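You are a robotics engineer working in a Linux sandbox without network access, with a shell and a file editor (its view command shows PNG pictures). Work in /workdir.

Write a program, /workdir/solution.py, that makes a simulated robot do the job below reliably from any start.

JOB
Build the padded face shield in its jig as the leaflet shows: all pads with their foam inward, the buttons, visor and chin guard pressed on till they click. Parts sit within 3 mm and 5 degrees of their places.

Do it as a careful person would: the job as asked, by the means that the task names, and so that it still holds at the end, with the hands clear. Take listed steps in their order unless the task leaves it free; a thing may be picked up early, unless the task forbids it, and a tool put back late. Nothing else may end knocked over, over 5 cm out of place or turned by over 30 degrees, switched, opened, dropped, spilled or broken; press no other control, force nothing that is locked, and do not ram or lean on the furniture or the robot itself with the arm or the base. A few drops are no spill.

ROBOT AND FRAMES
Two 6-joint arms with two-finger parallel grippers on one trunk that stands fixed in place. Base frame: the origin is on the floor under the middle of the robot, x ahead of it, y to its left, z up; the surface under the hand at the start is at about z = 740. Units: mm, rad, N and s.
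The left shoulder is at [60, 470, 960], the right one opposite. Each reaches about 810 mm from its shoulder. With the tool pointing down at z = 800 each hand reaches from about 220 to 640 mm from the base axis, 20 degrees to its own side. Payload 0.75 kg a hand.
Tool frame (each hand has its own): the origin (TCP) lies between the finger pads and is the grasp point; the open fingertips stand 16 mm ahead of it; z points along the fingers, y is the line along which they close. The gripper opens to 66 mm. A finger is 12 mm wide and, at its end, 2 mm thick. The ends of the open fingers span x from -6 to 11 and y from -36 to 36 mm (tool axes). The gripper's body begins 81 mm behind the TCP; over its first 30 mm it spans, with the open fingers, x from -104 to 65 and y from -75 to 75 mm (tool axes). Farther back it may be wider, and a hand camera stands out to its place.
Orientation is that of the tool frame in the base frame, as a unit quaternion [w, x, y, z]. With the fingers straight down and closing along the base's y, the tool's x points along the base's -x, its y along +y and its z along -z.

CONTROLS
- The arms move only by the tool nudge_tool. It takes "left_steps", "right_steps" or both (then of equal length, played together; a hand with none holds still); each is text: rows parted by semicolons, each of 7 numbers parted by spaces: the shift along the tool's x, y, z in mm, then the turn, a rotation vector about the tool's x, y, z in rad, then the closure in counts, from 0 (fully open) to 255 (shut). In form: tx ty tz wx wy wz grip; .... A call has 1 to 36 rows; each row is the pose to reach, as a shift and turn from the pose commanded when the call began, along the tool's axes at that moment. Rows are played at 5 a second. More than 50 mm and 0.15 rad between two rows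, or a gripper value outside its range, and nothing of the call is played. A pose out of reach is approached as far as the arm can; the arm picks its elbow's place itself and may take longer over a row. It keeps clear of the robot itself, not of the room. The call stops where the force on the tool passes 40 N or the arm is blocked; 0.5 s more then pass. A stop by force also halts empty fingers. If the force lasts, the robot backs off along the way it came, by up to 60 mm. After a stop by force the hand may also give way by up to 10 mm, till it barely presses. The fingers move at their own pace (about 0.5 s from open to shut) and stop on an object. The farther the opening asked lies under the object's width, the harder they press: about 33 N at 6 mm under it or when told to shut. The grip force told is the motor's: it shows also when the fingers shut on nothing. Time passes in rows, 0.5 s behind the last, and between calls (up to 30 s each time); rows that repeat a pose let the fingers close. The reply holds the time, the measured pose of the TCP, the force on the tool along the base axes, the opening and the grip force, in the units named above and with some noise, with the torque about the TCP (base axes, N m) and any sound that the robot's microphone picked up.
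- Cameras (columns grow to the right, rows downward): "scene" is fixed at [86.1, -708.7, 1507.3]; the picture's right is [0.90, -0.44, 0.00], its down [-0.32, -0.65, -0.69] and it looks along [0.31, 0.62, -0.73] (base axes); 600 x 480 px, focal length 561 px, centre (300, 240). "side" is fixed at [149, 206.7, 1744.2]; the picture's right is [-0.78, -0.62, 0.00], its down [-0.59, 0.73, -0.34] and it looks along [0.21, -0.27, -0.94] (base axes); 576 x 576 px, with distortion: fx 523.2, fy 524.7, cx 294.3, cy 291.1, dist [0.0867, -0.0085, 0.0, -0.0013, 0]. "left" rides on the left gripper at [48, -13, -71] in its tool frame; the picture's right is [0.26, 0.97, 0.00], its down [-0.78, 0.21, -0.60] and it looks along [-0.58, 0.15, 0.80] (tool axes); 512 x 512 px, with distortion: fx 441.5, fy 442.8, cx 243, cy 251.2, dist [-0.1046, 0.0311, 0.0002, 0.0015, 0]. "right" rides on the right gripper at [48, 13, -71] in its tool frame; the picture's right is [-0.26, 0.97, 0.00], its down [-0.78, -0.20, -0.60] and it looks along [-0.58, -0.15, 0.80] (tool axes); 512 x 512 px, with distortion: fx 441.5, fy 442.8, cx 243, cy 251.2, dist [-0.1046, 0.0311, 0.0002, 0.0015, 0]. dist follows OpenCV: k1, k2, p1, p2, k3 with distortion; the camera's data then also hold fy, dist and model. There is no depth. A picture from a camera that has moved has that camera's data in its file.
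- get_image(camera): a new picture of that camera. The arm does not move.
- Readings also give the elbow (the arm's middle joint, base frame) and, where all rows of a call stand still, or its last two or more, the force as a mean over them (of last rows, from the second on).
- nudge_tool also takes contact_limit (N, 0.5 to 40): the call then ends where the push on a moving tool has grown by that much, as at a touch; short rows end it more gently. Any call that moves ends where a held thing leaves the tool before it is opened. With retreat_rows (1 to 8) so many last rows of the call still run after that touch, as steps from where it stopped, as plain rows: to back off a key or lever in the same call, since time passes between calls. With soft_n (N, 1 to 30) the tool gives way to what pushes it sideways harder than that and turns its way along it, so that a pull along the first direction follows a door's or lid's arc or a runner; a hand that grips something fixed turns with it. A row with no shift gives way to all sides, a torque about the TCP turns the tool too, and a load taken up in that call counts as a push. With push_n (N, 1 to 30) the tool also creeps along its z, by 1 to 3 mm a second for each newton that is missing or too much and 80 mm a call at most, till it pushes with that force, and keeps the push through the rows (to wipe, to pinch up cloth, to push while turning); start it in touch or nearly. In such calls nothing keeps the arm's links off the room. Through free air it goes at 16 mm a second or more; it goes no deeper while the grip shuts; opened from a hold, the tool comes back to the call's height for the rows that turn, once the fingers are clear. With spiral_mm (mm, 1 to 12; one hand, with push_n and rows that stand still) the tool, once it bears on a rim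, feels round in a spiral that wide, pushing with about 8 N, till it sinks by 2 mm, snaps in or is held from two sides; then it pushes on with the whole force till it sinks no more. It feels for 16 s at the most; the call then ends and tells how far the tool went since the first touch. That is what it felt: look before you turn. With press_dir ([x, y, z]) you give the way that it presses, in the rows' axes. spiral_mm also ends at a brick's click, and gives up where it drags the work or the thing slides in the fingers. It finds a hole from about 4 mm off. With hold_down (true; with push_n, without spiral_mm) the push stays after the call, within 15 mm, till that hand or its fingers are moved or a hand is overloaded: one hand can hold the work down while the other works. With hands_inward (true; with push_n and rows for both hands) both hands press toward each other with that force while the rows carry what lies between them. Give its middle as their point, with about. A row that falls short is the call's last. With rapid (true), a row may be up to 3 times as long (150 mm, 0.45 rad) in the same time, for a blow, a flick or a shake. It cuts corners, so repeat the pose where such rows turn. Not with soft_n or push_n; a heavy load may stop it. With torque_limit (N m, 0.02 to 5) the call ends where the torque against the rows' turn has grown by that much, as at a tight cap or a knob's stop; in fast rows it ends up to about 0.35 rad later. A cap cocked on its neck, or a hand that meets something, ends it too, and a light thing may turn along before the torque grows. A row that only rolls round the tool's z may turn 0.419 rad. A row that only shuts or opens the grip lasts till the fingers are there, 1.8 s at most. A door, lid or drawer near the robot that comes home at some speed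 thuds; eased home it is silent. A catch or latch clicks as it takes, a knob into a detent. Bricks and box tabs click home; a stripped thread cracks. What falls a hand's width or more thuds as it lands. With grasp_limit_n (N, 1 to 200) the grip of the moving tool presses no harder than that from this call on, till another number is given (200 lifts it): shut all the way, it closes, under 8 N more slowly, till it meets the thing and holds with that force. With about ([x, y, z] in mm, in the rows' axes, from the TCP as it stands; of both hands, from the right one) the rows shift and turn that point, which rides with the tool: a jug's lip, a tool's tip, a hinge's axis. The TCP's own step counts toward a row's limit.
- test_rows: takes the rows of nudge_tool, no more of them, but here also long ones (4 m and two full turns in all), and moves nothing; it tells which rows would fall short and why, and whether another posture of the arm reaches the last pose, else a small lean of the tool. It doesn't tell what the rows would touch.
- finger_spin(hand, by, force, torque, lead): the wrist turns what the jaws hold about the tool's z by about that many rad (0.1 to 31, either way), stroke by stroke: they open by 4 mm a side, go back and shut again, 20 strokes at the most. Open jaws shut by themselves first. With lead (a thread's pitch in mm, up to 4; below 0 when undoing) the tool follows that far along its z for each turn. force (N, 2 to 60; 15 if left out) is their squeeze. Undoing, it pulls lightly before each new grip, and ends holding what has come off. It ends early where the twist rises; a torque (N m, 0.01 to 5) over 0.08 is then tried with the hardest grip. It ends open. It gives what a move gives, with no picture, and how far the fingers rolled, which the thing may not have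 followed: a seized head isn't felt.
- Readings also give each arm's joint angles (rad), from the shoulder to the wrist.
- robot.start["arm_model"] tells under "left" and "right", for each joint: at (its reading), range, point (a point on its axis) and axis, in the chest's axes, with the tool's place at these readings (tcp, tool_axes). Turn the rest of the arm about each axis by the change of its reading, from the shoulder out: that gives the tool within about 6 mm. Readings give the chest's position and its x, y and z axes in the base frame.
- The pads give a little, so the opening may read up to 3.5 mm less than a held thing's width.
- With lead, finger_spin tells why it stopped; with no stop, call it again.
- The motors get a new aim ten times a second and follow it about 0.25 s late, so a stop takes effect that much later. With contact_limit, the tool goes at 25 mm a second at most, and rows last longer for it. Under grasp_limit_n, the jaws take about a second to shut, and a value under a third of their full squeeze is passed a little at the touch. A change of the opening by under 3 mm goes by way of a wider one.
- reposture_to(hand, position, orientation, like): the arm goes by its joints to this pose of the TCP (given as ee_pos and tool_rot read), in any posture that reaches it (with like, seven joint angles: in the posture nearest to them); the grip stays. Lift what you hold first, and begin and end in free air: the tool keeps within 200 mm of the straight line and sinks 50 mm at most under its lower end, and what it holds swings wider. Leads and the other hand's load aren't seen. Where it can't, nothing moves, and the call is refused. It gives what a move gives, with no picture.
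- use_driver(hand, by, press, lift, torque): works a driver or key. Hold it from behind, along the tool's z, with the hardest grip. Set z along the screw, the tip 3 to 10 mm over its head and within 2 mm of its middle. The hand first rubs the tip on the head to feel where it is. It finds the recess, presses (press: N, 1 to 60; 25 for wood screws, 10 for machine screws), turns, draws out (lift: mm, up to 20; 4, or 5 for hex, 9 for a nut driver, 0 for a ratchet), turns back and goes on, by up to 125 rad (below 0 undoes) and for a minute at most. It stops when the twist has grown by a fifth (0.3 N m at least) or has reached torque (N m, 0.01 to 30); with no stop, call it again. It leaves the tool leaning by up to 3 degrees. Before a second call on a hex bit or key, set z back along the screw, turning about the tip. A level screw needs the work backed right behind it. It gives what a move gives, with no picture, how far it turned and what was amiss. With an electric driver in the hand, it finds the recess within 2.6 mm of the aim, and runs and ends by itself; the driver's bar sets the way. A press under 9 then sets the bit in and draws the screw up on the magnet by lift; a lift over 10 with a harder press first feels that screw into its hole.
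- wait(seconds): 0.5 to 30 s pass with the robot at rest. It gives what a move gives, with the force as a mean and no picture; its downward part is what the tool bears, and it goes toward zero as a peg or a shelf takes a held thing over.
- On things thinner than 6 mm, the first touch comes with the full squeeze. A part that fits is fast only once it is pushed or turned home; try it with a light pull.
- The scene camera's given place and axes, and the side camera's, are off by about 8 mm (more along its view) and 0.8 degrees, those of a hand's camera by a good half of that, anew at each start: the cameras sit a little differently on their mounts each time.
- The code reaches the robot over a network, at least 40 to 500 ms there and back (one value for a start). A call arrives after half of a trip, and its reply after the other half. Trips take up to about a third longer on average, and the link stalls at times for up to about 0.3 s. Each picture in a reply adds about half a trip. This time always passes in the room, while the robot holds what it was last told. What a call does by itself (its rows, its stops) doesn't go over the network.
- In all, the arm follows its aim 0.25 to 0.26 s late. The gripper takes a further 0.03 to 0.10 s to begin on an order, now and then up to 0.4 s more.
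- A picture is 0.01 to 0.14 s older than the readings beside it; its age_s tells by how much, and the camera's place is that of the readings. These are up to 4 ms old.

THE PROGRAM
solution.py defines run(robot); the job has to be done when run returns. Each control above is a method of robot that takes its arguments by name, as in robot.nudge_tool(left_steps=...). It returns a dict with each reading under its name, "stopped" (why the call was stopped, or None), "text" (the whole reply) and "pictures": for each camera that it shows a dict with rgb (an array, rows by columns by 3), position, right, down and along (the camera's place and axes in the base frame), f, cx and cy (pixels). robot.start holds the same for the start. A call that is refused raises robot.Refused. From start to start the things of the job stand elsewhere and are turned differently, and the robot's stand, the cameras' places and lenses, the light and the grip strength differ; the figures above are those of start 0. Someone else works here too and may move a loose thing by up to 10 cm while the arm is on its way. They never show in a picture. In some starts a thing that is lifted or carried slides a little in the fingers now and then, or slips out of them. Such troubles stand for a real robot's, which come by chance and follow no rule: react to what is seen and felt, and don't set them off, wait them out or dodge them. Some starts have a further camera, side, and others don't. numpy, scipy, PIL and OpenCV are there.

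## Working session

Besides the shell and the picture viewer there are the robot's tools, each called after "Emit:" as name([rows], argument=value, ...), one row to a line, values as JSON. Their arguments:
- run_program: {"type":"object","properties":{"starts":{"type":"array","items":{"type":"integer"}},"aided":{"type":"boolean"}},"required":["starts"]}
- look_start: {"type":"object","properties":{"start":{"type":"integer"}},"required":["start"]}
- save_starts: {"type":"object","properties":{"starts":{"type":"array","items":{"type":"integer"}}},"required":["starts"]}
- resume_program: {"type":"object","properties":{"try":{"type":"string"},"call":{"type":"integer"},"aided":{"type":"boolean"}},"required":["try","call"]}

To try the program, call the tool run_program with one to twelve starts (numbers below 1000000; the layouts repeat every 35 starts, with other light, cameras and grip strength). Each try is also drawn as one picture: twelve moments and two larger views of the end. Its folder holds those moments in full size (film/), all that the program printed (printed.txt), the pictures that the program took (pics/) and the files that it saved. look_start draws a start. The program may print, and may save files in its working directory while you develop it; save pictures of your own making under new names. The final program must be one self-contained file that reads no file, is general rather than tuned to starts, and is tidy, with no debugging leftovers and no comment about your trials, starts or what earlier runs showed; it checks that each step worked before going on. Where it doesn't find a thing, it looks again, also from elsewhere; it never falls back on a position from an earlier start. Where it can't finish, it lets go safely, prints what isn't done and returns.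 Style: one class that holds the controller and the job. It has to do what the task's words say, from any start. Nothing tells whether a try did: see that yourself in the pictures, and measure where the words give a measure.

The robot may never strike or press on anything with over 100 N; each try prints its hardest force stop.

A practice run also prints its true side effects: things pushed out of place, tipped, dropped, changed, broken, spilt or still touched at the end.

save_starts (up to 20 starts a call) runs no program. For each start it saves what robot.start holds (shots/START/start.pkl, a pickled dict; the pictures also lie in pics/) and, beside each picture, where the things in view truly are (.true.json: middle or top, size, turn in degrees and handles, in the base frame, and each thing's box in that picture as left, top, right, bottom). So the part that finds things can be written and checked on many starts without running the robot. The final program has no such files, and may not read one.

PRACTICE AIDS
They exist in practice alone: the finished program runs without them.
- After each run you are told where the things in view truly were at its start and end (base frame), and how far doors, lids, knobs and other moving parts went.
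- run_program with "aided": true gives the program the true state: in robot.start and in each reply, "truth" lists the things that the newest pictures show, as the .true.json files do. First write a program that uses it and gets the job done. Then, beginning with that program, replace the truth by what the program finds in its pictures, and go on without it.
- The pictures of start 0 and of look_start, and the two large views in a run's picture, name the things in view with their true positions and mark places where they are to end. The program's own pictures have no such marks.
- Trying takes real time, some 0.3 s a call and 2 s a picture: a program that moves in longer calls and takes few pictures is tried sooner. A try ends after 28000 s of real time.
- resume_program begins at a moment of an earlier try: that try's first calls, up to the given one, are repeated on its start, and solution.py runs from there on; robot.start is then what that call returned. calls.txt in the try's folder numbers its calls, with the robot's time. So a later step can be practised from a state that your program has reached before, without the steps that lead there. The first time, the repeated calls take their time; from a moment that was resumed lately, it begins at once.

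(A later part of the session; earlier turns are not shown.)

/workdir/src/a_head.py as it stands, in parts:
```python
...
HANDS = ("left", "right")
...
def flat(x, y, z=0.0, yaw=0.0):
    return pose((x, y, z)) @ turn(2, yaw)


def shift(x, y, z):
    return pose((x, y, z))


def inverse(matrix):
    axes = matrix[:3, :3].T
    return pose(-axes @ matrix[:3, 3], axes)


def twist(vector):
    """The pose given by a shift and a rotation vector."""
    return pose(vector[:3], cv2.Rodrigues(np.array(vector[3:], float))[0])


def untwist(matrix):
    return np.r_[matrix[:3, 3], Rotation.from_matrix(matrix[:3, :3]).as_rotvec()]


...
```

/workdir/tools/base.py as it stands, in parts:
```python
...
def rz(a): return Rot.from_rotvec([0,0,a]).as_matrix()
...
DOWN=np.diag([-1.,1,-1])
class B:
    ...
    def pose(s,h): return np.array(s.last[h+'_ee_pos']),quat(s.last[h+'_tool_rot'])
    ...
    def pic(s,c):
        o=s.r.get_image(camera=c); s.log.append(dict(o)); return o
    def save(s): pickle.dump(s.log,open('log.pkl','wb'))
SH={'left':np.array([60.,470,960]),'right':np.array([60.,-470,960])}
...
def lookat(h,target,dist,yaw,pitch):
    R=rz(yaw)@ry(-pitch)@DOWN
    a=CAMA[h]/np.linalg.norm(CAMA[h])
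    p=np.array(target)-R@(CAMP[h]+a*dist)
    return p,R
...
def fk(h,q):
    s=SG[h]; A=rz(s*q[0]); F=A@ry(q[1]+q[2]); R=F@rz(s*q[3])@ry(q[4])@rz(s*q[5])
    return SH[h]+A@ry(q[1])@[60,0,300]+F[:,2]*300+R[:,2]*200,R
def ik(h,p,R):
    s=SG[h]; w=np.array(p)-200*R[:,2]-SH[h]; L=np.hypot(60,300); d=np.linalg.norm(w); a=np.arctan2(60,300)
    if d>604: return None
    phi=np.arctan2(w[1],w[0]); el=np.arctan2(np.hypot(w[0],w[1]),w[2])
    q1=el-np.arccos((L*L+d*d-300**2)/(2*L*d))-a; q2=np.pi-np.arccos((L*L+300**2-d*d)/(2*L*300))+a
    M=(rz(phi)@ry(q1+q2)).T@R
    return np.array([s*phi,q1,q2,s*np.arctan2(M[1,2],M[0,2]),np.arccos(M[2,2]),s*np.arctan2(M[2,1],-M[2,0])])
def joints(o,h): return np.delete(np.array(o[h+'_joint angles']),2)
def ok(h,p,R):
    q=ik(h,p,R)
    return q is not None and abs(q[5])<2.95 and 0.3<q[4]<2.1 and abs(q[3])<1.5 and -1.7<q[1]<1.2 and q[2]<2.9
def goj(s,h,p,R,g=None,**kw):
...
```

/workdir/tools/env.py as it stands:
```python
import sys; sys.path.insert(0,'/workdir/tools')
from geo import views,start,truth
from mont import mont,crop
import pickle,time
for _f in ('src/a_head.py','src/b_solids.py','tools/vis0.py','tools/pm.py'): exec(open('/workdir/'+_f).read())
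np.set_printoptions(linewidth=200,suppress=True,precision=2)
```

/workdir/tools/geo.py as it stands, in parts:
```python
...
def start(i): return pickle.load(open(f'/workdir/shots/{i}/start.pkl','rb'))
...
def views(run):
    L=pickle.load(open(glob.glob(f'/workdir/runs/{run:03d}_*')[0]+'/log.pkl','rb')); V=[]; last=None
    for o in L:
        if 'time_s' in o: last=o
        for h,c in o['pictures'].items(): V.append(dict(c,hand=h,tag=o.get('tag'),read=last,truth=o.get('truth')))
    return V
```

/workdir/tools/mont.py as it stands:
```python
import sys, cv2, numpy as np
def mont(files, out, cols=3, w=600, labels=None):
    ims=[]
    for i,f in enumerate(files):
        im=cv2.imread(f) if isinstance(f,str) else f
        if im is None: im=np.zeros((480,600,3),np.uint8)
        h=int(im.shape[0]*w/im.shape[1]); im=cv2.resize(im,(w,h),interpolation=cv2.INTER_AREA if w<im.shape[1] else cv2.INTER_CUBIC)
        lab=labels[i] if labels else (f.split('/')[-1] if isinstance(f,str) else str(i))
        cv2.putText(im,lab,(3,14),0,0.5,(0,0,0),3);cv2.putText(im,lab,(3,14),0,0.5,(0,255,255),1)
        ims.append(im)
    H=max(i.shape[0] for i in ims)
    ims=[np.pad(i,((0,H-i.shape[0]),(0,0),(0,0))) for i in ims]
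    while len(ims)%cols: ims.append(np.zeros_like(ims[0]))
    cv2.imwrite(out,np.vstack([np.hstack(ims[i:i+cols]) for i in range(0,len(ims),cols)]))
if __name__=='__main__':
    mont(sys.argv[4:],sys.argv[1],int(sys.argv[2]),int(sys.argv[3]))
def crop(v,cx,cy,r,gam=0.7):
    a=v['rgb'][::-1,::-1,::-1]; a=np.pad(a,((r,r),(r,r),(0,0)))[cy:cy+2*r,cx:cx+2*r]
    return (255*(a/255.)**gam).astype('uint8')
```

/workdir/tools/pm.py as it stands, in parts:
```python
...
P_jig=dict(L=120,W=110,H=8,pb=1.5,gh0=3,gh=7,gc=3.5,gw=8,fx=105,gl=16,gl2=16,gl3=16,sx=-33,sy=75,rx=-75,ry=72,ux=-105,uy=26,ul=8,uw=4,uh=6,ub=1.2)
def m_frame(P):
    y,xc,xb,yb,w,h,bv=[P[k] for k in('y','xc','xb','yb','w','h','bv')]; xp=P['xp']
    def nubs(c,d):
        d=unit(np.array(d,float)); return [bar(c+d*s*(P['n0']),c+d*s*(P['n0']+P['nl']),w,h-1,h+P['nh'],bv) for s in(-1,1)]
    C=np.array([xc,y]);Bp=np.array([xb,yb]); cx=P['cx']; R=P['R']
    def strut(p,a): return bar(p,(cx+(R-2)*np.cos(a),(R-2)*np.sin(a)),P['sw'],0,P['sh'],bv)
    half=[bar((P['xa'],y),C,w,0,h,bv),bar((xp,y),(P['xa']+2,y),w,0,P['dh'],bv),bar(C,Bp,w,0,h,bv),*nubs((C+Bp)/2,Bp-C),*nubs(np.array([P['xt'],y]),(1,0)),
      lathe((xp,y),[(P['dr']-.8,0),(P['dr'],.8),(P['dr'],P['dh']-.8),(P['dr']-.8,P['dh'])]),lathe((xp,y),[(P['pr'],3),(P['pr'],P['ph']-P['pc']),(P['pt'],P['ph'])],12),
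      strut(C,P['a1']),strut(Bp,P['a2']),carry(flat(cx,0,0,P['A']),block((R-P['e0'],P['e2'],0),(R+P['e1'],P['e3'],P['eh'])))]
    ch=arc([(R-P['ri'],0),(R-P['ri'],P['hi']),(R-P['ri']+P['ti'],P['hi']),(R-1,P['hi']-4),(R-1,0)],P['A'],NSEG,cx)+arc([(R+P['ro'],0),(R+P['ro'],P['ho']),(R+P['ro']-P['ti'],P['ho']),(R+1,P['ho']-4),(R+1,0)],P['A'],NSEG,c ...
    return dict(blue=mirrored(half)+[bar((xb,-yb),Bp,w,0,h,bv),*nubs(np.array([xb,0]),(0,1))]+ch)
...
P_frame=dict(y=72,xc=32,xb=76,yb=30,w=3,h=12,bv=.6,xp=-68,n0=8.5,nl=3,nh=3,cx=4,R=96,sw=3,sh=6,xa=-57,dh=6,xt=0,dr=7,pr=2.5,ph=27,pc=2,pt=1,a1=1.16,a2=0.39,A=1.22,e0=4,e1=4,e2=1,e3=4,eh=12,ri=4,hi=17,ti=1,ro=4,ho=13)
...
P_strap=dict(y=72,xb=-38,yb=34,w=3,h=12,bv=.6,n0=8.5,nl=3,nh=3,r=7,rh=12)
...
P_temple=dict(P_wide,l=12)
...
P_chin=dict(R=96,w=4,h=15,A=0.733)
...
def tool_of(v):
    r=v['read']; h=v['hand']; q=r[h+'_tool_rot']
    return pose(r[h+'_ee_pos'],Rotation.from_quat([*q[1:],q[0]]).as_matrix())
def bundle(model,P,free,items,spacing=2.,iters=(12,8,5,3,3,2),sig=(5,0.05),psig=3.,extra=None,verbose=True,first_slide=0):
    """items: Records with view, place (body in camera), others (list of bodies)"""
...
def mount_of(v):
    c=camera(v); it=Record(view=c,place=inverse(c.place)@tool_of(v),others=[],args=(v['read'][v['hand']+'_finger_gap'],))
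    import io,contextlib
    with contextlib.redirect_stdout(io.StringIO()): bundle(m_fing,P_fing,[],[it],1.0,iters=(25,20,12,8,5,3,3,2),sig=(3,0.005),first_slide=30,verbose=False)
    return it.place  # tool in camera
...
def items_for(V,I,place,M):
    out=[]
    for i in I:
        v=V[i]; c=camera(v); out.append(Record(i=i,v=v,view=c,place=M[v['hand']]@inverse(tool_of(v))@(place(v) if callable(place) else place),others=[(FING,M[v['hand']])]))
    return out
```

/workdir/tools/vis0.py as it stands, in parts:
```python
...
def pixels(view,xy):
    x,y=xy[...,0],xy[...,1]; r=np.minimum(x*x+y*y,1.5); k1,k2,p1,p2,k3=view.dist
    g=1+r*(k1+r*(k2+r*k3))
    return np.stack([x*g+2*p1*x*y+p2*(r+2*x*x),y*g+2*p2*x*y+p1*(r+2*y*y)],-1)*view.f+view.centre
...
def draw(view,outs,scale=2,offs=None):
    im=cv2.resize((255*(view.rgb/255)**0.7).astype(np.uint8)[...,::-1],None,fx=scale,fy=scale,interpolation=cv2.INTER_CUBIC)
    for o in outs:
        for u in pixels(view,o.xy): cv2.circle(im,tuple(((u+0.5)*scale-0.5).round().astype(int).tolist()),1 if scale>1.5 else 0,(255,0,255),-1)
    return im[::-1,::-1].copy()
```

View /workdir/v/a.png

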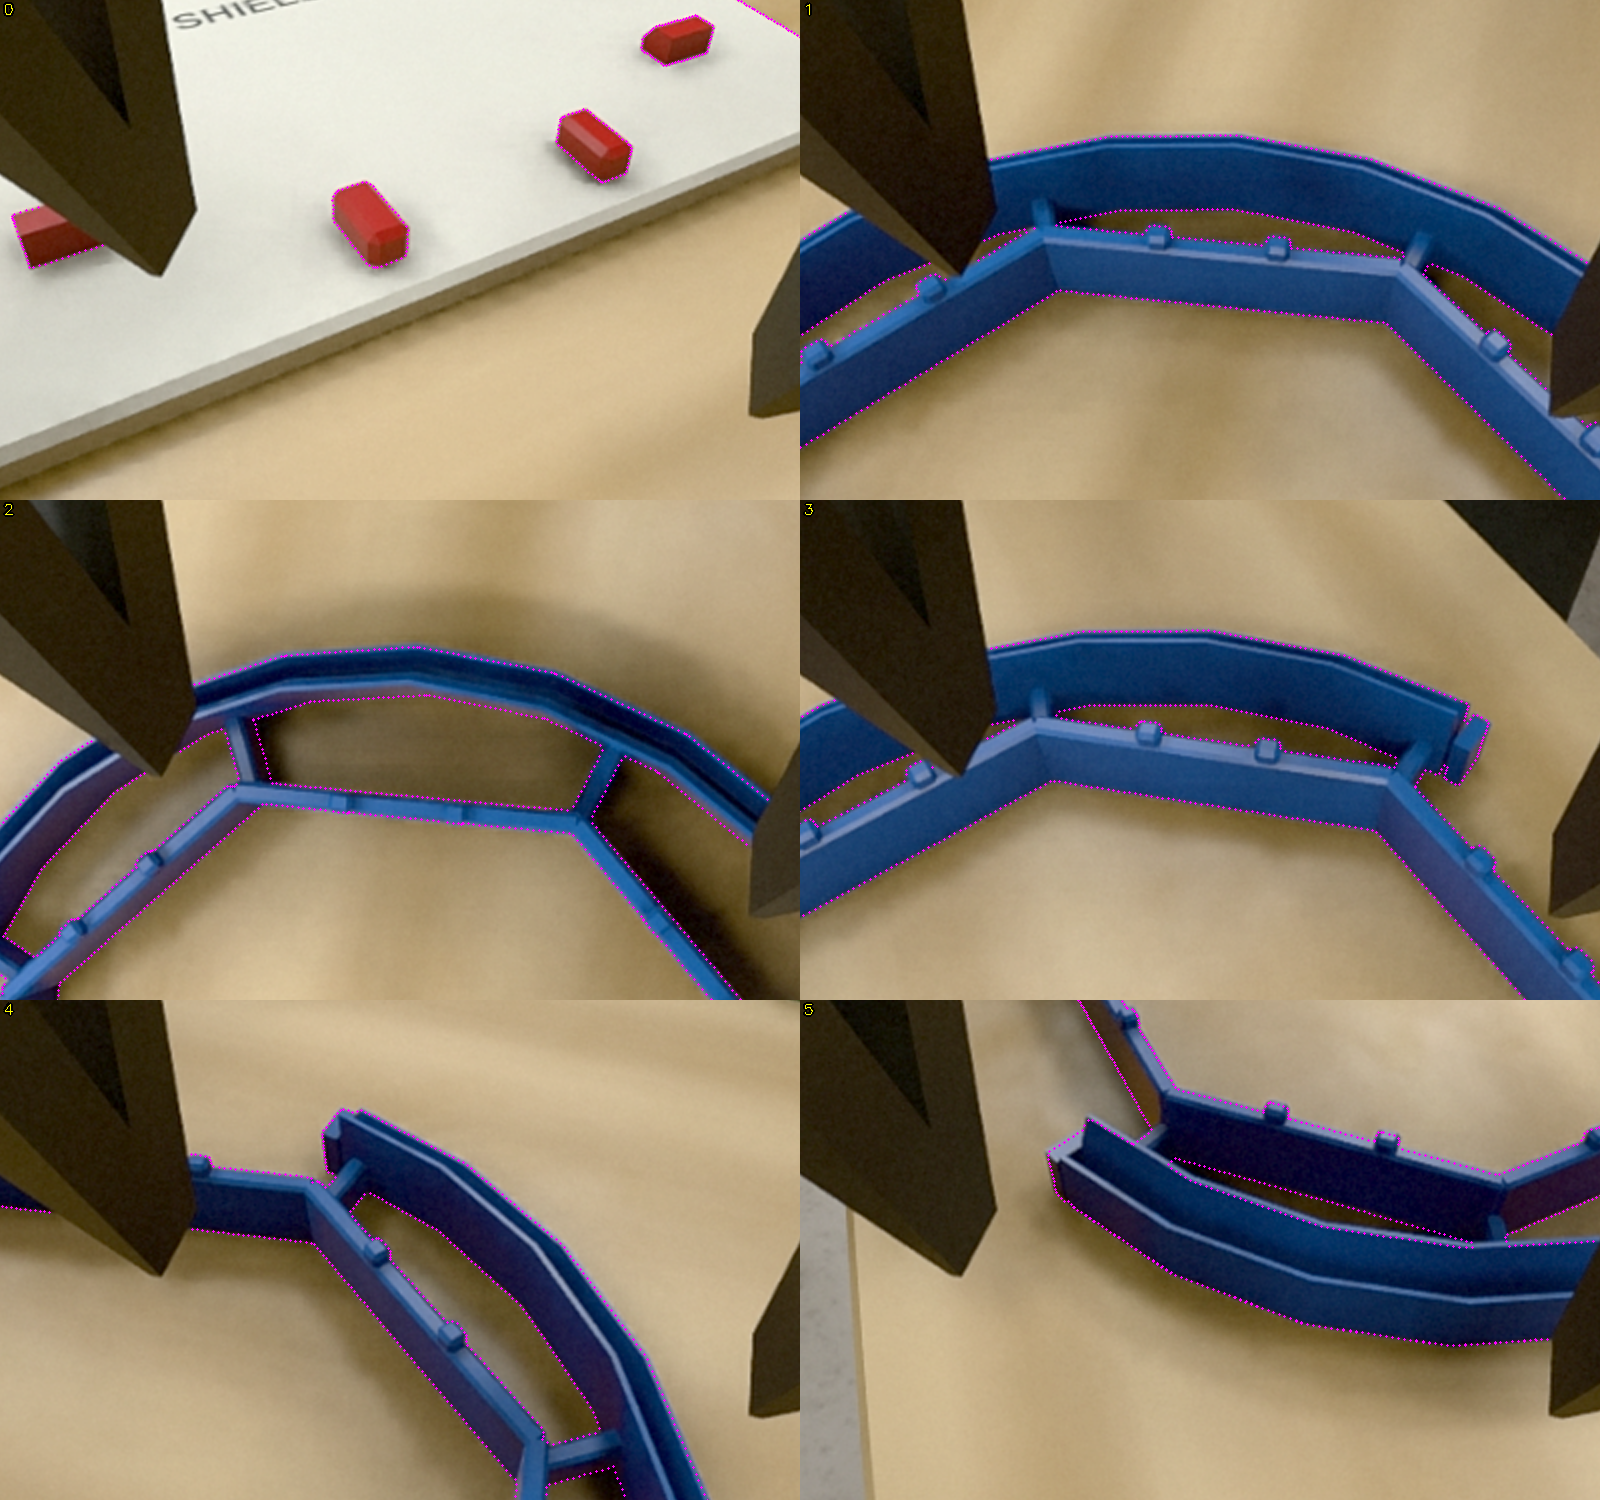

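```bash
cd /workdir; rm -f v/a.png; python3 - <<'E'
s=open('tools/pm.py').read()
s=s.replace("(R-P['ri'],P['hi']),(R-P['ri']+P['ti'],P['hi']),(R-1,P['hi']-4),(R-1,0)]","(R-P['ri2'],P['hi']),(R-P['ri2']+1,P['hi']),(R-1,0)]")
s=s.replace("(R+P['ro'],P['ho']),(R+P['ro']-P['ti'],P['ho']),(R+1,P['ho']-4),(R+1,0)]","(R+P['ro2'],P['ho']),(R+P['ro2']-1,P['ho']),(R+1,0)]")
s+='''
P_jig.update(L=122.524, gh0=3.163, gh=7.391, gc=2.817, gw=8.712, fx=103.683, gl=13.519, gl2=13.770, gl3=13.849, sx=-37.525, sy=74.493, rx=-77.928, ry=71.965, ux=-107.550, uy=25.011, ul=7.829, uw=3.852, uh=7.793, ub=1.343)
P_frame.update(xc=33.9,xb=76,yb=30,w=3.3,h=16,n0=7.9,nl=4,nh=2.8,cx=4,R=96.4,sw=3.6,sh=8,xa=-54.4,dh=8,xt=4,dr=7.2,pr=2.8,ph=27,pc=1.5,pt=1.4,a1=1.177,a2=.394,A=1.22,e0=3.6,e1=3.7,e2=1.4,e3=4.2,eh=11.3,ri=3.6,ri2=3.6,ro=3.5,ro2=3.5,hi=17.4,ho=13.2); P_frame.pop('ti')
'''
open('tools/pm.py','w').write(s)
E
cat > tools/f1.py <<'E'
exec(open('tools/env.py').read())
V=views(6); M={'left':mount_of(V[9]),'right':mount_of(V[36])}
items=items_for(V,range(0,14),np.eye(4),M)
for it,(i,p) in zip(items,pickle.load(open('v/frame.pkl','rb'))[1]): it.place=p
P=bundle(m_frame,P_frame,[k for k in P_frame if k not in('y','xp','R')],items,1.0,iters=(4,4,4,3,3,3,2,2,2,2,2),sig=(8,0.03),verbose=False)
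print(np.array([it.rms for it in items]))
pickle.dump((P,[(it.i,it.place) for it in items],M),open('v/frame.pkl','wb'))
ims=[]
def cr(it,r=150):
    u=pixels(it.view,it.out.xy).mean(0); u=np.clip((511-u)*2,r,1024-r).astype(int); return draw(it.view,[it.out])[u[1]-r:u[1]+r,u[0]-r:u[0]+r]
def job(model,P0,I,place,fixed,args=(),r=150):
    items=items_for(V,I,place,M)
    for it in items: it.args=args
    bundle(model,P0,[],items,1.0,iters=(15,12,8,6,5),sig=(8,0.02),first_slide=70,verbose=False)
    P=bundle(model,P0,[k for k in P0 if k not in fixed],items,0.7,iters=(8,8,6,6,5,4,3,3,2,2,2,2),sig=(8,0.02),verbose=False,psig=2)
    print(np.array([it.rms for it in items])); ims.extend(cr(it,r) for it in items[:3])
job(m_strap,P_strap,[14,15,16,17,18,8,6],flat(602,263,740,np.radians(-157-90))@shift(16,0,0),['y'],r=300)
job(m_pad,P_temple,[40,41,42,43],flat(416,-134,740,np.radians(-134))@shift(0,-4.6,0),['l','z0','cz'],('yellow',))
job(m_pad,P_wide,[44,45,46,47],flat(320,-200,740,np.radians(105))@shift(0,-4.6,0),['l','z0','cz'],('black',))
job(m_button,P_button,[36,37,38,39],flat(466,-140,740),['r'])
job(m_chin,P_chin,[48,49,27,19,26,31],flat(630,-50,740,np.radians(-117+90))@shift(11.5,0,0),['R'],r=300)
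mont(ims,'v/a.png',5,320)
E
python3 tools/f1.py | grep .
```

```text
xc=33.896(0.03), xb=76.020(0.03), yb=29.919(0.02), w=3.347(0.01), h=16.031(0.03), bv=0.558(0.02), n0=7.865(0.02), nl=3.907(0.03), nh=2.778(0.02), cx=3.989(0.05), sw=3.606(0.04), sh=8.075(0.08), xa=-54.353(0.05), dh=7.801(0.05), xt=3.940(0.04), dr=7.289(0.02), pr=2.799(0.02), ph=26.797(0.16), pc=0.800(0.18), pt=2.055(0.23), a1=1.177(0.00), a2=0.394(0.00), A=1.221(0.00), e0=3.593(0.04), e1=3.728(0.04), e2=1.346(0.09), e3=4.205(0.06), eh=11.243(0.07), ri=3.604(0.03), hi=17.287(0.03), ro=3.753(0.03), ho=13.411(0.03), ri2=3.574(0.04), ro2=3.294(0.03)
[0.23 0.31 0.15 0.16 0.17 0.28 0.18 0.19 0.22 0.26 0.17 0.25 0.12 0.13]
xb=-27.352(0.35), yb=33.587(0.41), w=2.099(0.29), h=12.302(0.12), bv=0.167(0.18), n0=8.055(0.15), nl=3.240(0.17), nh=2.812(0.06), r=7.391(0.03), rh=12.615(0.07)
[0.2  0.25 0.24 0.07 0.22 0.14 0.07]
f0=3.400(1.11), f1=14.053(1.12), z1=19.754(0.39), b=2.391(0.08), c=2.857(1.13), cl=5.238(0.28), ct=19.932(0.53), ch=18.621(0.51), cb=-1.428(0.14)
[0.19 0.29 0.14 0.25]
f0=0.402(0.14), f1=10.257(0.14), z1=16.381(0.15), b=1.968(0.05), c=0.978(0.05), cl=4.537(0.63), ct=15.000(2.00), ch=17.500(2.00), cb=0.500(2.00)
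[0.14 0.2  0.1  0.22]
h=12.783(0.31), b=0.519(0.32)
[0.13 0.12 0.14 0.15]
w=3.652(0.02), h=13.817(0.05), A=0.711(0.00)
[0.23 0.17 0.4  0.27 0.2  0.21]
```

View /workdir/v/a.png

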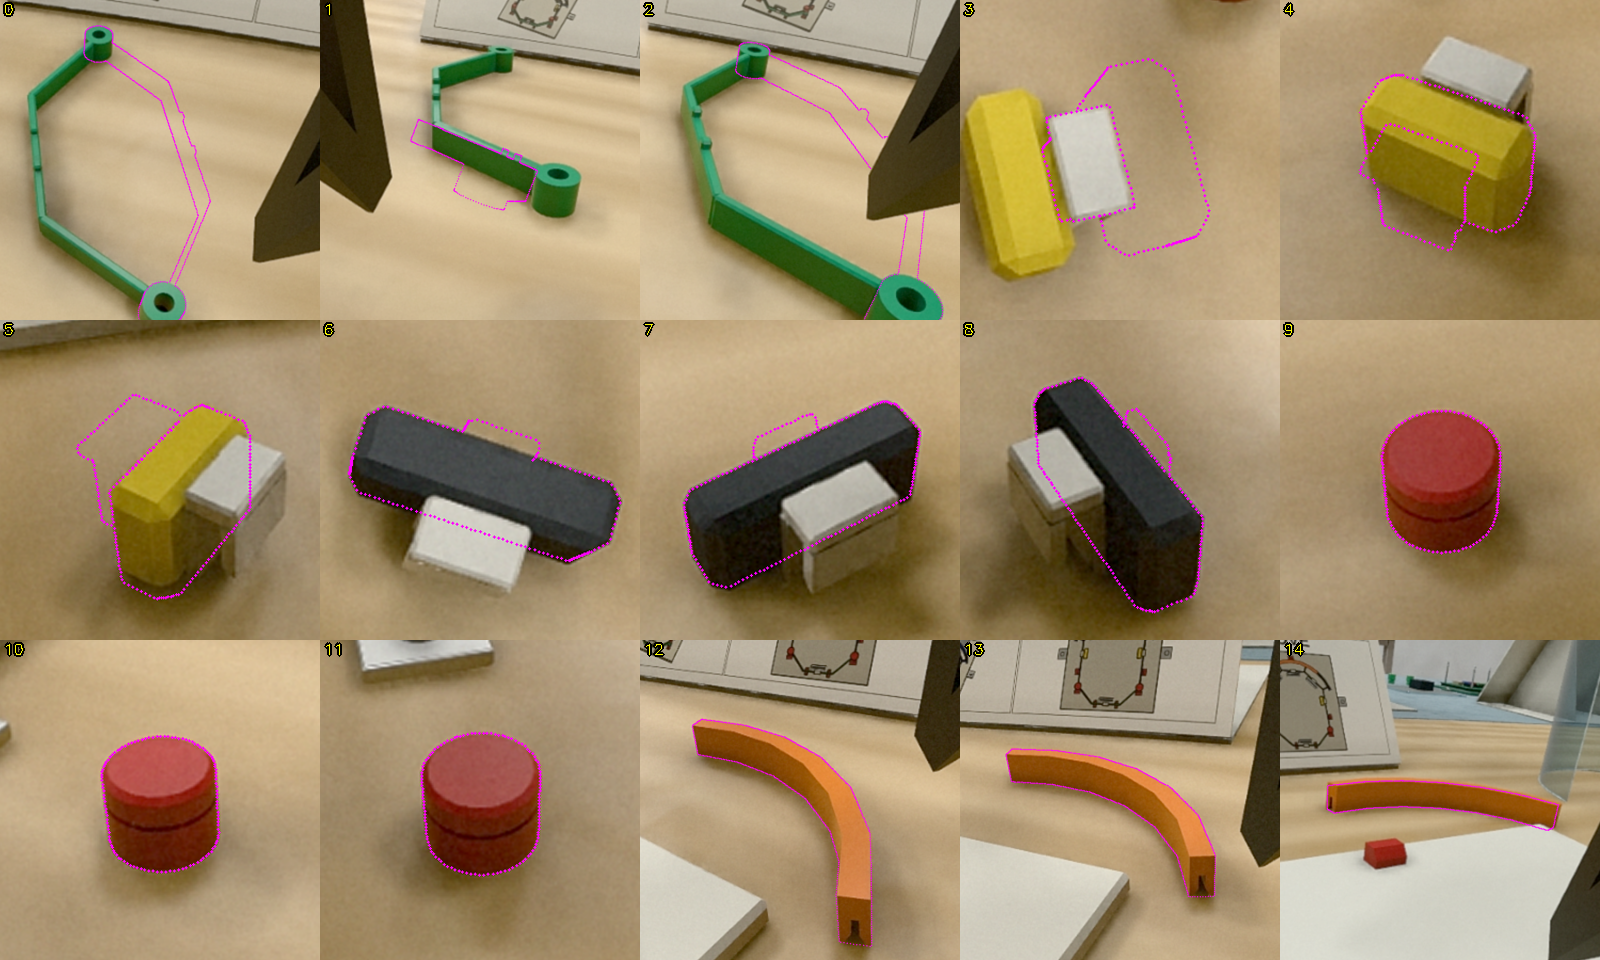

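```bash
cd /workdir; rm -f v/a.png; python3 - <<'E'
s=open('tools/f1.py').read()
a=s.index("items=items_for(V,range(0,14)"); b=s.index("ims=[]")
s=s[:a]+s[b:]
s=s.replace("-157-90","-157+90").replace("radians(-134))","radians(-134+180))").replace("radians(105))","radians(105+180))").replace("job(m_chin,P_chin,[48,49,27,19,26,31]","P_chin['R']=96.4\njob(m_chin,P_chin,[48,49,19,31]").replace("['R'],r=300","['R','A'],r=300").replace("items[:3]","items[:4]").replace("5,320","6,280").replace("job(m_button","#")
open('tools/f1.py','w').write(s)
E
python3 tools/f1.py | grep .
```

```text
xb=-37.841(0.04), yb=32.992(0.03), w=3.196(0.03), h=11.566(0.05), bv=0.448(0.03), n0=8.095(0.07), nl=3.455(0.11), nh=2.814(0.05), r=7.286(0.02), rh=11.957(0.04)
[0.25 0.39 0.22 0.19 0.18 0.16 0.12]
f0=3.870(0.05), f1=14.283(0.06), z1=17.398(0.21), b=2.146(0.05), c=3.863(0.04), cl=6.775(0.02), ct=17.382(0.21), ch=18.325(0.24), cb=0.435(0.13)
[0.24 0.24 0.16 0.33]
f0=2.876(0.10), f1=12.778(0.10), z1=17.131(0.12), b=1.952(0.04), c=4.448(0.10), cl=6.426(0.05), ct=17.676(0.29), ch=16.593(0.23), cb=-0.774(0.06)
[0.19 0.08 0.07 0.21]
w=3.864(0.02), h=14.866(0.03)
[0.14 0.11 0.07 0.44]
```

View /workdir/v/a.png

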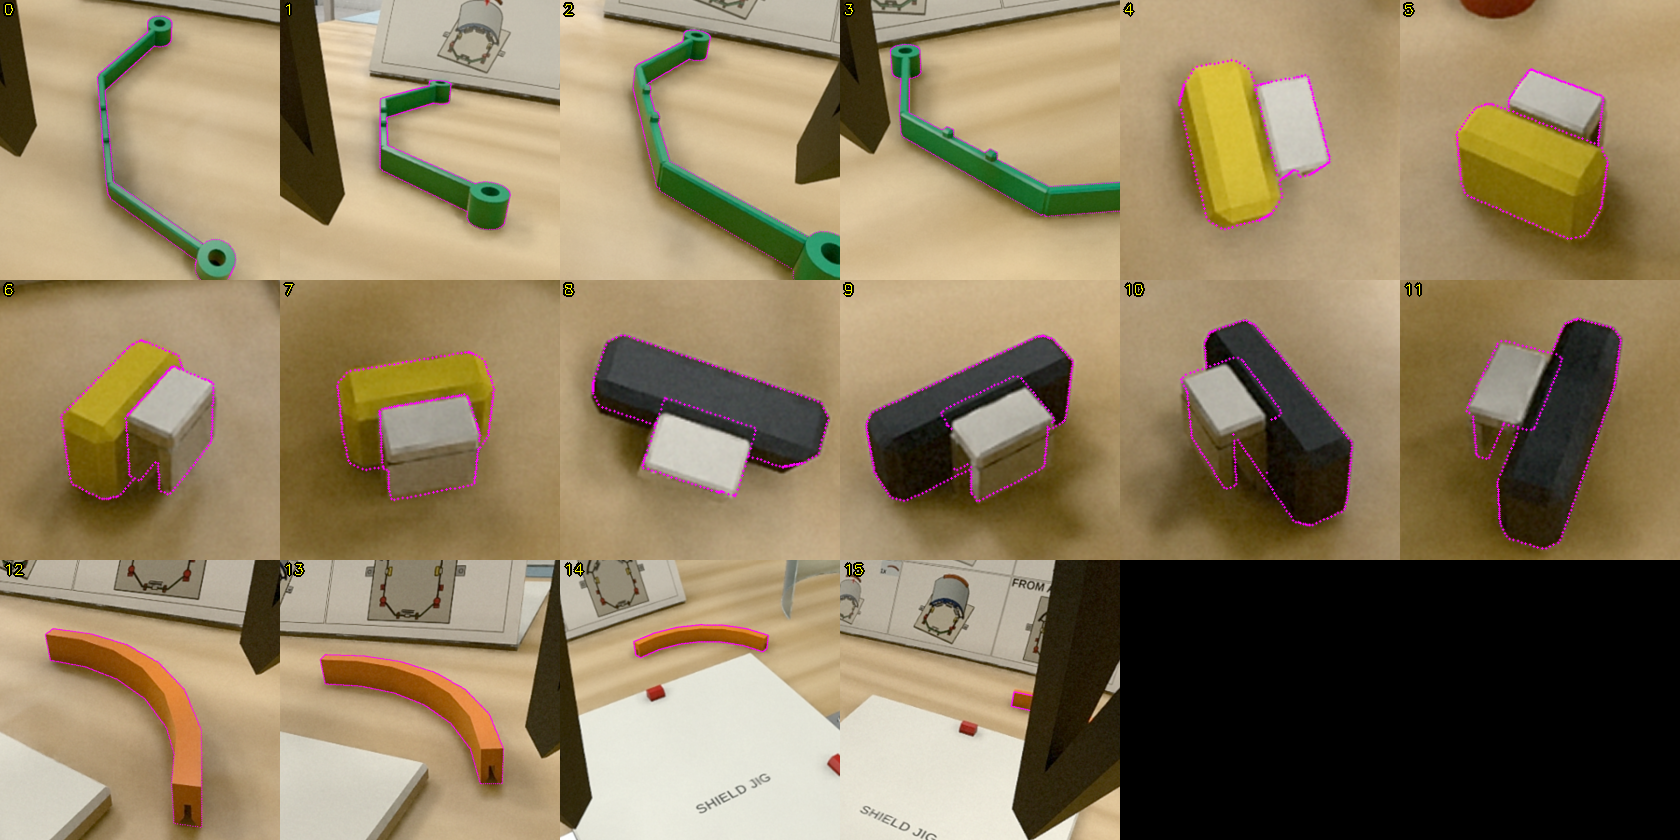

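```bash
cd /workdir; cat >> tools/pm.py <<'E'
P_frame.update(xc=33.896, xb=76.020, yb=29.919, w=3.347, h=16.031, bv=0.558, n0=7.865, nl=3.907, nh=2.778, cx=3.989, sw=3.606, sh=8.075, xa=-54.353, dh=7.801, xt=3.940, dr=7.289, pr=2.799, ph=26.797, pc=1.2, pt=1.6, a1=1.177, a2=0.394, A=1.221, e0=3.593, e1=3.728, e2=1.346, e3=4.205, eh=11.243, ri=3.604, hi=17.287, ro=3.753, ho=13.411, ri2=3.574, ro2=3.294)
P_strap.update(xb=-37.9,yb=33,w=3.2,h=11.8,bv=.5,n0=8,nl=3.7,nh=2.8,r=7.3,rh=12)
P_chin.update(R=96.4,w=3.86,h=14.9)
P_temple.update(f0=3.9,f1=14,z1=17,b=2.05,c=3.9,cl=6.8,ct=15.5,ch=17.6,cb=.45); P_wide=dict(P_temple,l=18)
E
cat > tools/f2.py <<'E'
exec(open('tools/env.py').read())
import base
np.set_printoptions(precision=1)
V=views(6); _,J,M=pickle.load(open('v/jig.pkl','rb')); _,F,_=pickle.load(open('v/frame.pkl','rb'))
FW=flat(361,318,740,np.radians(-173+90))@shift(-14.45,0,0)
for i in (4,12): print('jig',untwist(FW@inverse(dict(F)[i])@dict(J)[i])*[1,1,1,57.3,57.3,57.3])
JW=flat(461,38,740)
def show(tag,v,W,pl):
    h=v['hand']; T=W@inverse(pl)@M[h]; R=tool_of(v); q=base.ik(h,R[:3,3],R[:3,:3]); qt=base.ik(h,T[:3,3],T[:3,:3])
    print(tag,h[0],(q*100).round().astype(int),'dq',(1000*(qt-q)).round().astype(int),'dp',T[:3,3]-R[:3,3],'dr',untwist(T@inverse(R))[3:]*57.3)
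for i,pl in F: show(i,V[i],FW,pl)
for i,pl in J: show(i,V[i],JW,pl)
V=views(7); I=[i for i,v in enumerate(V) if v['tag']=='sweep']
items=items_for(V,I,JW,M)
bundle(m_jig,P_jig,[],items,1.5,iters=(20,15,12,8,5,3,2,2),sig=(20,0.1),first_slide=50,verbose=False)
for it in items: show('s',it.v,JW,it.place)
E
python3 tools/f2.py
```

```text
jig [459.7  29.4 740.5  -0.    0.3  -0.6]
jig [460.3  28.3 738.3   0.3  -0.2  -0.4]
0 l [ 47  25 167  22 168  44] dq [ 15 -13  22 -21 -28  17] dp [-2.   0.1 -3.3] dr [ 1.1 -1.5 -0.1]
1 l [ 44  14 194  34 100 175] dq [ 11   6  -4 -22  -7  21] dp [ 0.8 -0.8 -2.3] dr [ 1.  -0.4  0. ]
2 l [ 51   1 211 -25 120 -87] dq [  4  -3   7 -15 -16   5] dp [ 1.8  0.4 -0.7] dr [ 0.2 -0.9 -0.6]
3 l [  35   10  199  -12   88 -258] dq [  6  -1   3 -12 -12   8] dp [ 1.1 -1.2 -0. ] dr [ 0.3 -0.7 -0.3]
4 l [  56   30  211    1   72 -102] dq [  3  -2   8 -14 -15   2] dp [ 0.3  0.7 -0.9] dr [ 0.2 -0.7 -0.7]
5 l [ 86  59 167 -38 137 -53] dq [  9  -7  19 -21 -24  20] dp [ 0.3 -0.  -1.3] dr [-0.1 -1.5 -0.8]
6 l [ 51  39 199   1  78 -31] dq [  5  -4  11 -14 -20   4] dp [-0.1  0.2 -0.8] dr [ 0.1 -0.9 -0.6]
7 l [  57   21  226    1   66 -174] dq [  3  -3  11 -13 -21   8] dp [ 0.   0.7 -1.1] dr [ 0.  -0.9 -0.3]
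8 l [ 52  40 193   1  80  52] dq [  7  -7  15 -16 -23   8] dp [-0.5 -0.2 -0.4] dr [ 0.1 -1.1 -0.5]
9 l [ 20  63 156  10 143  16] dq [-33  62 -88  36 103 -68] dp [5.7 4.4 0.5] dr [-3.3  4.5 -0.9]
10 l [ 82  60 163 -22 113 251] dq [ 10   0   8 -22 -13  18] dp [ 0.1 -0.6 -1.5] dr [ 0.4 -1.1 -0.5]
11 l [ 82  28 217  -1  69 182] dq [ 10   0   7 -28 -13  27] dp [-0.2  0.3 -1.2] dr [ 0.4 -1.  -0.3]
12 l [  23   30  231   95   63 -216] dq [ 12  -2   6 -17 -20  14] dp [-2.   0.6 -2.3] dr [ 1.2 -0.3 -0.3]
13 l [  20   34  214   13   94 -289] dq [ 16 -16  19 -26 -30  22] dp [-0.5  0.2  0.2] dr [ 1.1 -1.7 -0.7]
19 l [ 90  42 148   0 125  11] dq [  3 -24  48 -22 -34  17] dp [-1.9  6.8 -2.8] dr [ 0.3 -1.3  0.4]
20 l [105  68 101   0 144 104] dq [  7 -31  66 -24 -40  19] dp [-2.2  6.4 -3.4] dr [ 0.4 -1.3  0.5]
21 l [ 69  38 147   1 131 -80] dq [ -2 -24  42 -20 -28   8] dp [-1.5  7.  -1.2] dr [ 0.5 -1.2  0.2]
22 l [ 93  21 201  -6  64  18] dq [  2 -18  36 -31 -25  24] dp [-2.2  6.8 -1.6] dr [ 0.2 -1.   0. ]
23 l [  63   73   98    1  143 -157] dq [ -3 -26  54 -17 -34   6] dp [-0.8  7.  -1.6] dr [ 0.6 -0.9  0.4]
24 l [ 95  49 151   0 115  15] dq [  2 -21  48 -22 -35  15] dp [-1.6  7.3 -3. ] dr [ 0.3 -1.2  0.2]
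25 l [ 87  52 170   0  91   7] dq [ -1 -16  41 -24 -33  15] dp [-1.4  7.7 -2.7] dr [ 0.3 -1.1  0.1]
26 l [103  52 175  -7  67  28] dq [  3 -15  42 -31 -33  27] dp [-2.2  7.3 -2.6] dr [ 0.1 -1.   0. ]
28 l [ 71  49 186  23  67 -96] dq [ -5 -15  38 -14 -32   3] dp [-1.8  8.1 -2. ] dr [ 0.3 -0.9  0.2]
29 l [ 93  65 145   0 103 142] dq [  4 -14  39 -31 -24  24] dp [-1.5  7.2 -2.9] dr [ 0.9 -1.2  0.2]
30 l [109  43 205 -93  45 160] dq [  4 -10  35 -61 -14  58] dp [-4.   6.2 -2.1] dr [ 0.  -0.5 -0.5]
31 r [101  53 134  -3 118  23] dq [ 33   8  -6 -30 -44  51] dp [-4.5 14.7 -1.3] dr [ 1.5 -2.4 -0.4]
32 r [ 81  56 114  -1 144 -68] dq [ 32   0   5 -25 -48  46] dp [-2.7 14.  -1.3] dr [ 0.9 -2.7 -0.6]
33 r [105  40 172 -11  75  32] dq [ 35   9  -8 -39 -39  60] dp [-6.1 14.9  0.6] dr [ 1.7 -1.8  0.1]
34 r [ 97  70 137   0 107  17] dq [ 31   5  -2 -28 -46  49] dp [-3.9 13.9 -1.7] dr [ 1.4 -2.5 -0.3]
35 r [115  66 161 -28  53  56] dq [ 31  12 -13 -42 -34  61] dp [-8.8 15.5  0.9] dr [ 2.2 -1.2  0.5]
4 l [  56   30  211    1   72 -102] dq [-11 -14  33 -18 -32   2] dp [-1.5  8.1 -1.8] dr [ 0.2 -1.  -0. ]
12 l [  23   30  231   95   63 -216] dq [-20 -10  21 -15  -9 -10] dp [-3.3  9.7 -1.7] dr [ 0.9 -0.2  0.1]

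s l [ 92  47 162  -1  97  13] dq [  3 -20  46 -24 -35  17] dp [-2.   7.1 -2.6] dr [ 0.2 -1.2  0.1]
s l [ 93  47 161   0  97  14] dq [  2 -20  45 -22 -34  18] dp [-2.1  7.2 -2.6] dr [ 0.2 -1.1  0.3]
s l [ 94  48 161   1  97  14] dq [  2 -20  45 -25 -33  18] dp [-1.5  7.6 -2.5] dr [ 0.3 -1.2  0.2]
s l [ 95  49 160   1  98  15] dq [  2 -20  46 -24 -35  19] dp [-1.5  7.2 -2.7] dr [ 0.2 -1.2  0.2]
s l [ 95  50 159   2  98  16] dq [  2 -19  45 -24 -35  19] dp [-1.5  7.3 -2.9] dr [ 0.3 -1.2  0.3]
s l [ 96  51 158   2  99  18] dq [  2 -21  48 -23 -37  16] dp [-1.7  7.5 -2.9] dr [ 0.2 -1.2  0.2]
s l [ 96  51 158   3  99  16] dq [  2 -19  46 -23 -34  15] dp [-1.6  7.5 -3.1] dr [ 0.3 -1.1  0.1]
s l [ 95  51 158   2  99  16] dq [  2 -20  49 -23 -37  17] dp [-2.   7.8 -3.4] dr [ 0.3 -1.2  0.2]
s l [ 94  51 159   1  98  15] dq [  1 -19  45 -24 -34  17] dp [-1.5  7.5 -2.7] dr [ 0.3 -1.2  0.2]
s l [ 94  51 160   0  97  14] dq [ -1 -19  45 -23 -33  16] dp [-0.8  8.1 -2.6] dr [ 0.3 -1.1  0.3]
s l [ 92  50 161   0  96  13] dq [  1 -20  45 -25 -34  18] dp [-1.5  7.6 -2.4] dr [ 0.3 -1.2  0.2]
s l [ 92  49 161  -1  96  12] dq [  1 -22  45 -24 -35  16] dp [-1.5  7.2 -1.4] dr [ 0.1 -1.3  0.1]
s l [ 91  48 162  -2  95  12] dq [  1 -19  44 -25 -32  19] dp [-1.7  7.4 -2.3] dr [ 0.3 -1.1  0.2]
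s l [ 90  47 163  -3  94  11] dq [  1 -21  45 -24 -33  17] dp [-1.7  7.5 -1.8] dr [ 0.2 -1.2  0.2]
s l [ 89  46 164  -3  93   9] dq [  2 -20  42 -26 -30  18] dp [-1.8  7.2 -1.7] dr [ 0.3 -1.2  0.1]
s l [ 89  46 165  -4  93   9] dq [  1 -20  42 -25 -29  17] dp [-1.7  7.3 -1.7] dr [ 0.3 -1.1  0.1]
s l [ 89  46 165  -4  92  10] dq [  1 -19  41 -22 -27  15] dp [-2.3  7.1 -1.7] dr [ 0.3 -0.9  0.1]
s l [ 90  46 165  -3  93  10] dq [  1 -20  43 -24 -30  17] dp [-1.9  7.3 -1.8] dr [ 0.3 -1.1  0.1]
s l [ 90  46 164  -2  94  11] dq [  2 -19  44 -26 -33  19] dp [-1.7  7.2 -2.4] dr [ 0.3 -1.2  0.2]
s l [ 91  46 163  -2  95  12] dq [  1 -19  43 -21 -31  14] dp [-1.7  7.2 -2.5] dr [ 0.2 -1.   0.1]
s l [ 92  47 162  -1  96  13] dq [  1 -20  44 -24 -35  16] dp [-1.3  7.2 -2.5] dr [ 0.2 -1.2  0.2]
s l [ 93  48 161   0  96  13] dq [  1 -19  45 -22 -35  16] dp [-1.5  7.2 -2.8] dr [ 0.2 -1.1  0.2]
s l [ 93  48 161   0  97  13] dq [  1 -19  43 -24 -33  18] dp [-1.4  7.2 -2.6] dr [ 0.3 -1.1  0.3]
```

```bash
cd /workdir; cat > tools/f2.py <<'E'
exec(open('tools/env.py').read())
import base
from scipy.optimize import least_squares
V=views(6); _,J,M=pickle.load(open('v/jig.pkl','rb')); _,F,_=pickle.load(open('v/frame.pkl','rb'))
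FW=flat(361,318,740,np.radians(-173+90))@shift(-14.45,0,0)
D=[(0,V[i],pl) for i,pl in F if i not in(9,13)]+[(1,V[i],pl) for i,pl in J if V[i]['hand']=='left']
def model(h,q,a):
    p,R=base.fk(h,q); w=p-200*R[:,2]-base.SH[h]; r=np.hypot(w[0],w[1])
    sag=np.array([0,a[9]*(r-450)/450,a[10]*np.sin(q[1]+q[2]),0,0,0])
    p,R=base.fk(h,q+a[:6]+sag); return pose(p+a[6:9],R)@twist(np.r_[a[14:17],a[11:14]])
for name,sg in (('offsets',[.04]*6+[1e-6]*11),('off+base',[.04]*6+[8]*3+[1e-6]*8),('off+base+sag',[.04]*6+[8]*3+[.03]*2+[1e-6]*6),('off+base+mount',[.04]*6+[8]*3+[1e-6]*2+[.006]*3+[1]*3),('off+tool',[.04]*6+[1e-6]*5+[.006]*3+[8]*3),('all',[.04]*6+[8]*3+[.03]*2+[.006]*3+[1]*3)):
    def res(x,show=False):
        W=[FW@flat(*x[17:19],0,x[19]),flat(460+x[20],29+x[21],740+x[23],x[22])]; r=[]
        for k,v,pl in D:
            h=v['hand']; T=tool_of(v); q=base.ik(h,T[:3,3],T[:3,:3])
            r.append(untwist(inverse(model(h,q,x[:17]))@W[k]@inverse(pl)@M[h]))
        r=np.array(r)
        if show: print(name,r.std(0)*[1,1,1,57.3,57.3,57.3],'\n  ',x[:6]*1000,x[6:9],x[9:14]*1000,x[14:17],x[17:])
        return np.r_[(r/[.5,.5,.5,.003,.003,.003]).ravel(),x/np.r_[sg,.4,.4,.005,20,20,.05,1]]
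    res(least_squares(res,np.zeros(24),x_scale=np.r_[sg,.4,.4,.005,20,20,.05,1]).x,True)
E
python3 tools/f2.py
```

```text
offsets [0.59 0.59 0.71 0.22 0.18 0.12] 
   [  7.17   0.57   4.01 -17.98 -12.71  17.01] [-0.  0. -0.] [ 0.  0. -0. -0. -0.] [ 0. -0.  0.] [ 0.34  0.37  0.    2.82  0.45 -0.    1.01]
off+base [0.59 0.61 0.71 0.22 0.18 0.12] 
   [ 11.51   1.34   2.16 -18.04 -11.81  16.86] [-0.25  1.86 -0.18] [ 0.  0. -0. -0. -0.] [ 0. -0.  0.] [ 0.   -0.    0.    0.9   0.27 -0.01  0.96]
off+base+sag [0.52 0.61 0.69 0.21 0.19 0.13] 
   [ 12.04  -1.42   6.94 -18.11 -10.91  17.5 ] [ 0.35  1.7  -1.18] [ 8.  -3.2 -0.  -0.  -0. ] [ 0. -0.  0.] [ 0.   -0.    0.    0.97  0.37 -0.01  0.73]
off+base+mount [0.44 0.54 0.67 0.21 0.19 0.12] 
   [ 10.95   3.25   3.23 -17.05 -13.74  15.76] [0.01 1.54 2.29] [ 0.    0.   -3.46 -3.16 -0.35] [ 0.25 -0.02  1.61] [ 0.   -0.    0.    1.14  0.27 -0.01  0.71]
off+tool [0.47 0.55 0.73 0.21 0.2  0.12] 
   [  7.02  -0.56   4.68 -17.   -11.52  15.84] [-0.  0.  0.] [ 0.    0.   -3.41 -2.91 -0.36] [ 0.35 -0.04  0.48] [ 0.13  0.05  0.    2.42  0.81 -0.    0.82]
all [0.43 0.55 0.67 0.21 0.19 0.12] 
   [ 11.34   1.     5.9  -17.16 -13.05  16.19] [0.5  1.39 1.26] [ 4.65 -1.03 -3.27 -3.07 -0.36] [ 0.34 -0.05  1.28] [ 0.   -0.    0.    1.12  0.41 -0.01  0.58]
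```

```bash
cd /workdir; cat > tools/f3.py <<'E'
exec(open('tools/env.py').read())
import base
def jac(h,q):
    T=pose(*base.fk(h,q)); J=[]
    for d in np.eye(6)*1e-5:
        T2=pose(*base.fk(h,q+d)); J.append(np.r_[T2[:3,3]-T[:3,3],untwist(T2@inverse(T))[3:]]/1e-5)
    return np.array(J).T
for run in ('006_start2','007_start2'):
  L=pickle.load(open(f'runs/{run}/log.pkl','rb'))
  for h in HANDS:
    E=[];Tq=[];G=[]
    for o in L:
        if 'cmd' in o:
            q=base.joints(o,h); qc=base.ik(h,*o['cmd'][h]); J=jac(h,q)
            if np.abs(qc-q).max()>0.06: continue
            E.append(qc-q); Tq.append(J.T@np.r_[np.array(o[h+'_contact_force'])/1000,o[h+'_torque']]); G.append([J[2,1]/500,np.sin(q[1]+q[2])])
    E,Tq,G=map(np.array,(E,Tq,G))
    for j in range(6):
        A=np.c_[Tq[:,j],np.ones(len(E)),G]; x=np.linalg.lstsq(A,E[:,j],rcond=None)[0]
        print(run,h,j,'mrad/Nm,const,g',x*1000,'res',(1000*(A@x-E[:,j]).std()).round(1),'tau sd',Tq[:,j].std().round(2),'e sd',(1000*E[:,j].std()).round(1))
E
python3 tools/f3.py | head -12
cat > tools/e4.py <<'E'
def run(robot):
    b=B(robot)
    t=[t for t in robot.start['truth'] if t['name']=='shield visor'][0]; print(t)
    c=np.array(t['centre']); a=np.radians(t['yaw'])+np.pi/2; W=rz(a); o=np.array([c[0],c[1],740])-W@[64.7,0,0]
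    b.goj('left',[300,400,1050],DOWN); h='right'
    def shot(p,R,tag):
        if not ok(h,p,R): print('skip',tag); return
        u=b.cmd[h][0]*1;u[2]=max(u[2],985)
        if ok(h,u,b.cmd[h][1]): b.goj(h,u,b.cmd[h][1])
        u=p*1.;u[2]=max(u[2],985)
        if ok(h,u,R): b.goj(h,u,R)
        b.goj(h,p,R); b.last=robot.wait(seconds=0.5); b.log.append(dict(b.last,cmd=dict(b.cmd))); b.pic(h); b.log[-1]['tag']=tag
    for yaw in (0,1,-1): 
        shot(*lookat(h,c,330,yaw,0),'far')
    for ang in (-.85,0,.85):
        for flip in (1,-1):
            R=rz(a+ang+flip*np.pi/2)@DOWN; p=o+W@[96*np.cos(ang),96*np.sin(ang),160+16+30]
            shot(p,R,'near')
    b.save()
E
cat tools/base.py tools/e4.py > solution.py
```

```text
006_start2 left 0 mrad/Nm,const,g [ 1.65 -8.19  6.1  15.45] res 2.1 tau sd 0.28 e sd 3.4
006_start2 left 1 mrad/Nm,const,g [ -5.85 -10.84   1.37   8.67] res 7.6 tau sd 1.03 e sd 9.7
006_start2 left 2 mrad/Nm,const,g [-1.93  2.84 -9.61 -9.94] res 4.2 tau sd 1.99 e sd 6.3
006_start2 left 3 mrad/Nm,const,g [ -0.88 -15.08 -13.87  -4.66] res 4.3 tau sd 0.13 e sd 5.3
006_start2 left 4 mrad/Nm,const,g [ 0.75 -6.13 15.35 21.44] res 4.4 tau sd 1.32 e sd 6.5
006_start2 left 5 mrad/Nm,const,g [-7.17  7.66 11.87  7.03] res 4.4 tau sd 0.05 e sd 5.3
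006_start2 right 0 mrad/Nm,const,g [-1.   -5.35 -1.65  5.34] res 1.2 tau sd 0.17 e sd 1.3
006_start2 right 1 mrad/Nm,const,g [-6.02 -4.15 14.2  12.9 ] res 7.4 tau sd 0.93 e sd 10.2
006_start2 right 2 mrad/Nm,const,g [ -2.2   -6.79 -25.4  -10.89] res 3.9 tau sd 1.67 e sd 8.1
006_start2 right 3 mrad/Nm,const,g [ -3.15  14.78 -14.68 -28.1 ] res 2.6 tau sd 0.1 e sd 6.0
006_start2 right 4 mrad/Nm,const,g [ 0.48  5.52 16.81  5.45] res 3.9 tau sd 1.11 e sd 5.7
006_start2 right 5 mrad/Nm,const,g [ -2.66 -23.15  -0.5   23.59] res 2.4 tau sd 0.04 e sd 3.2
```

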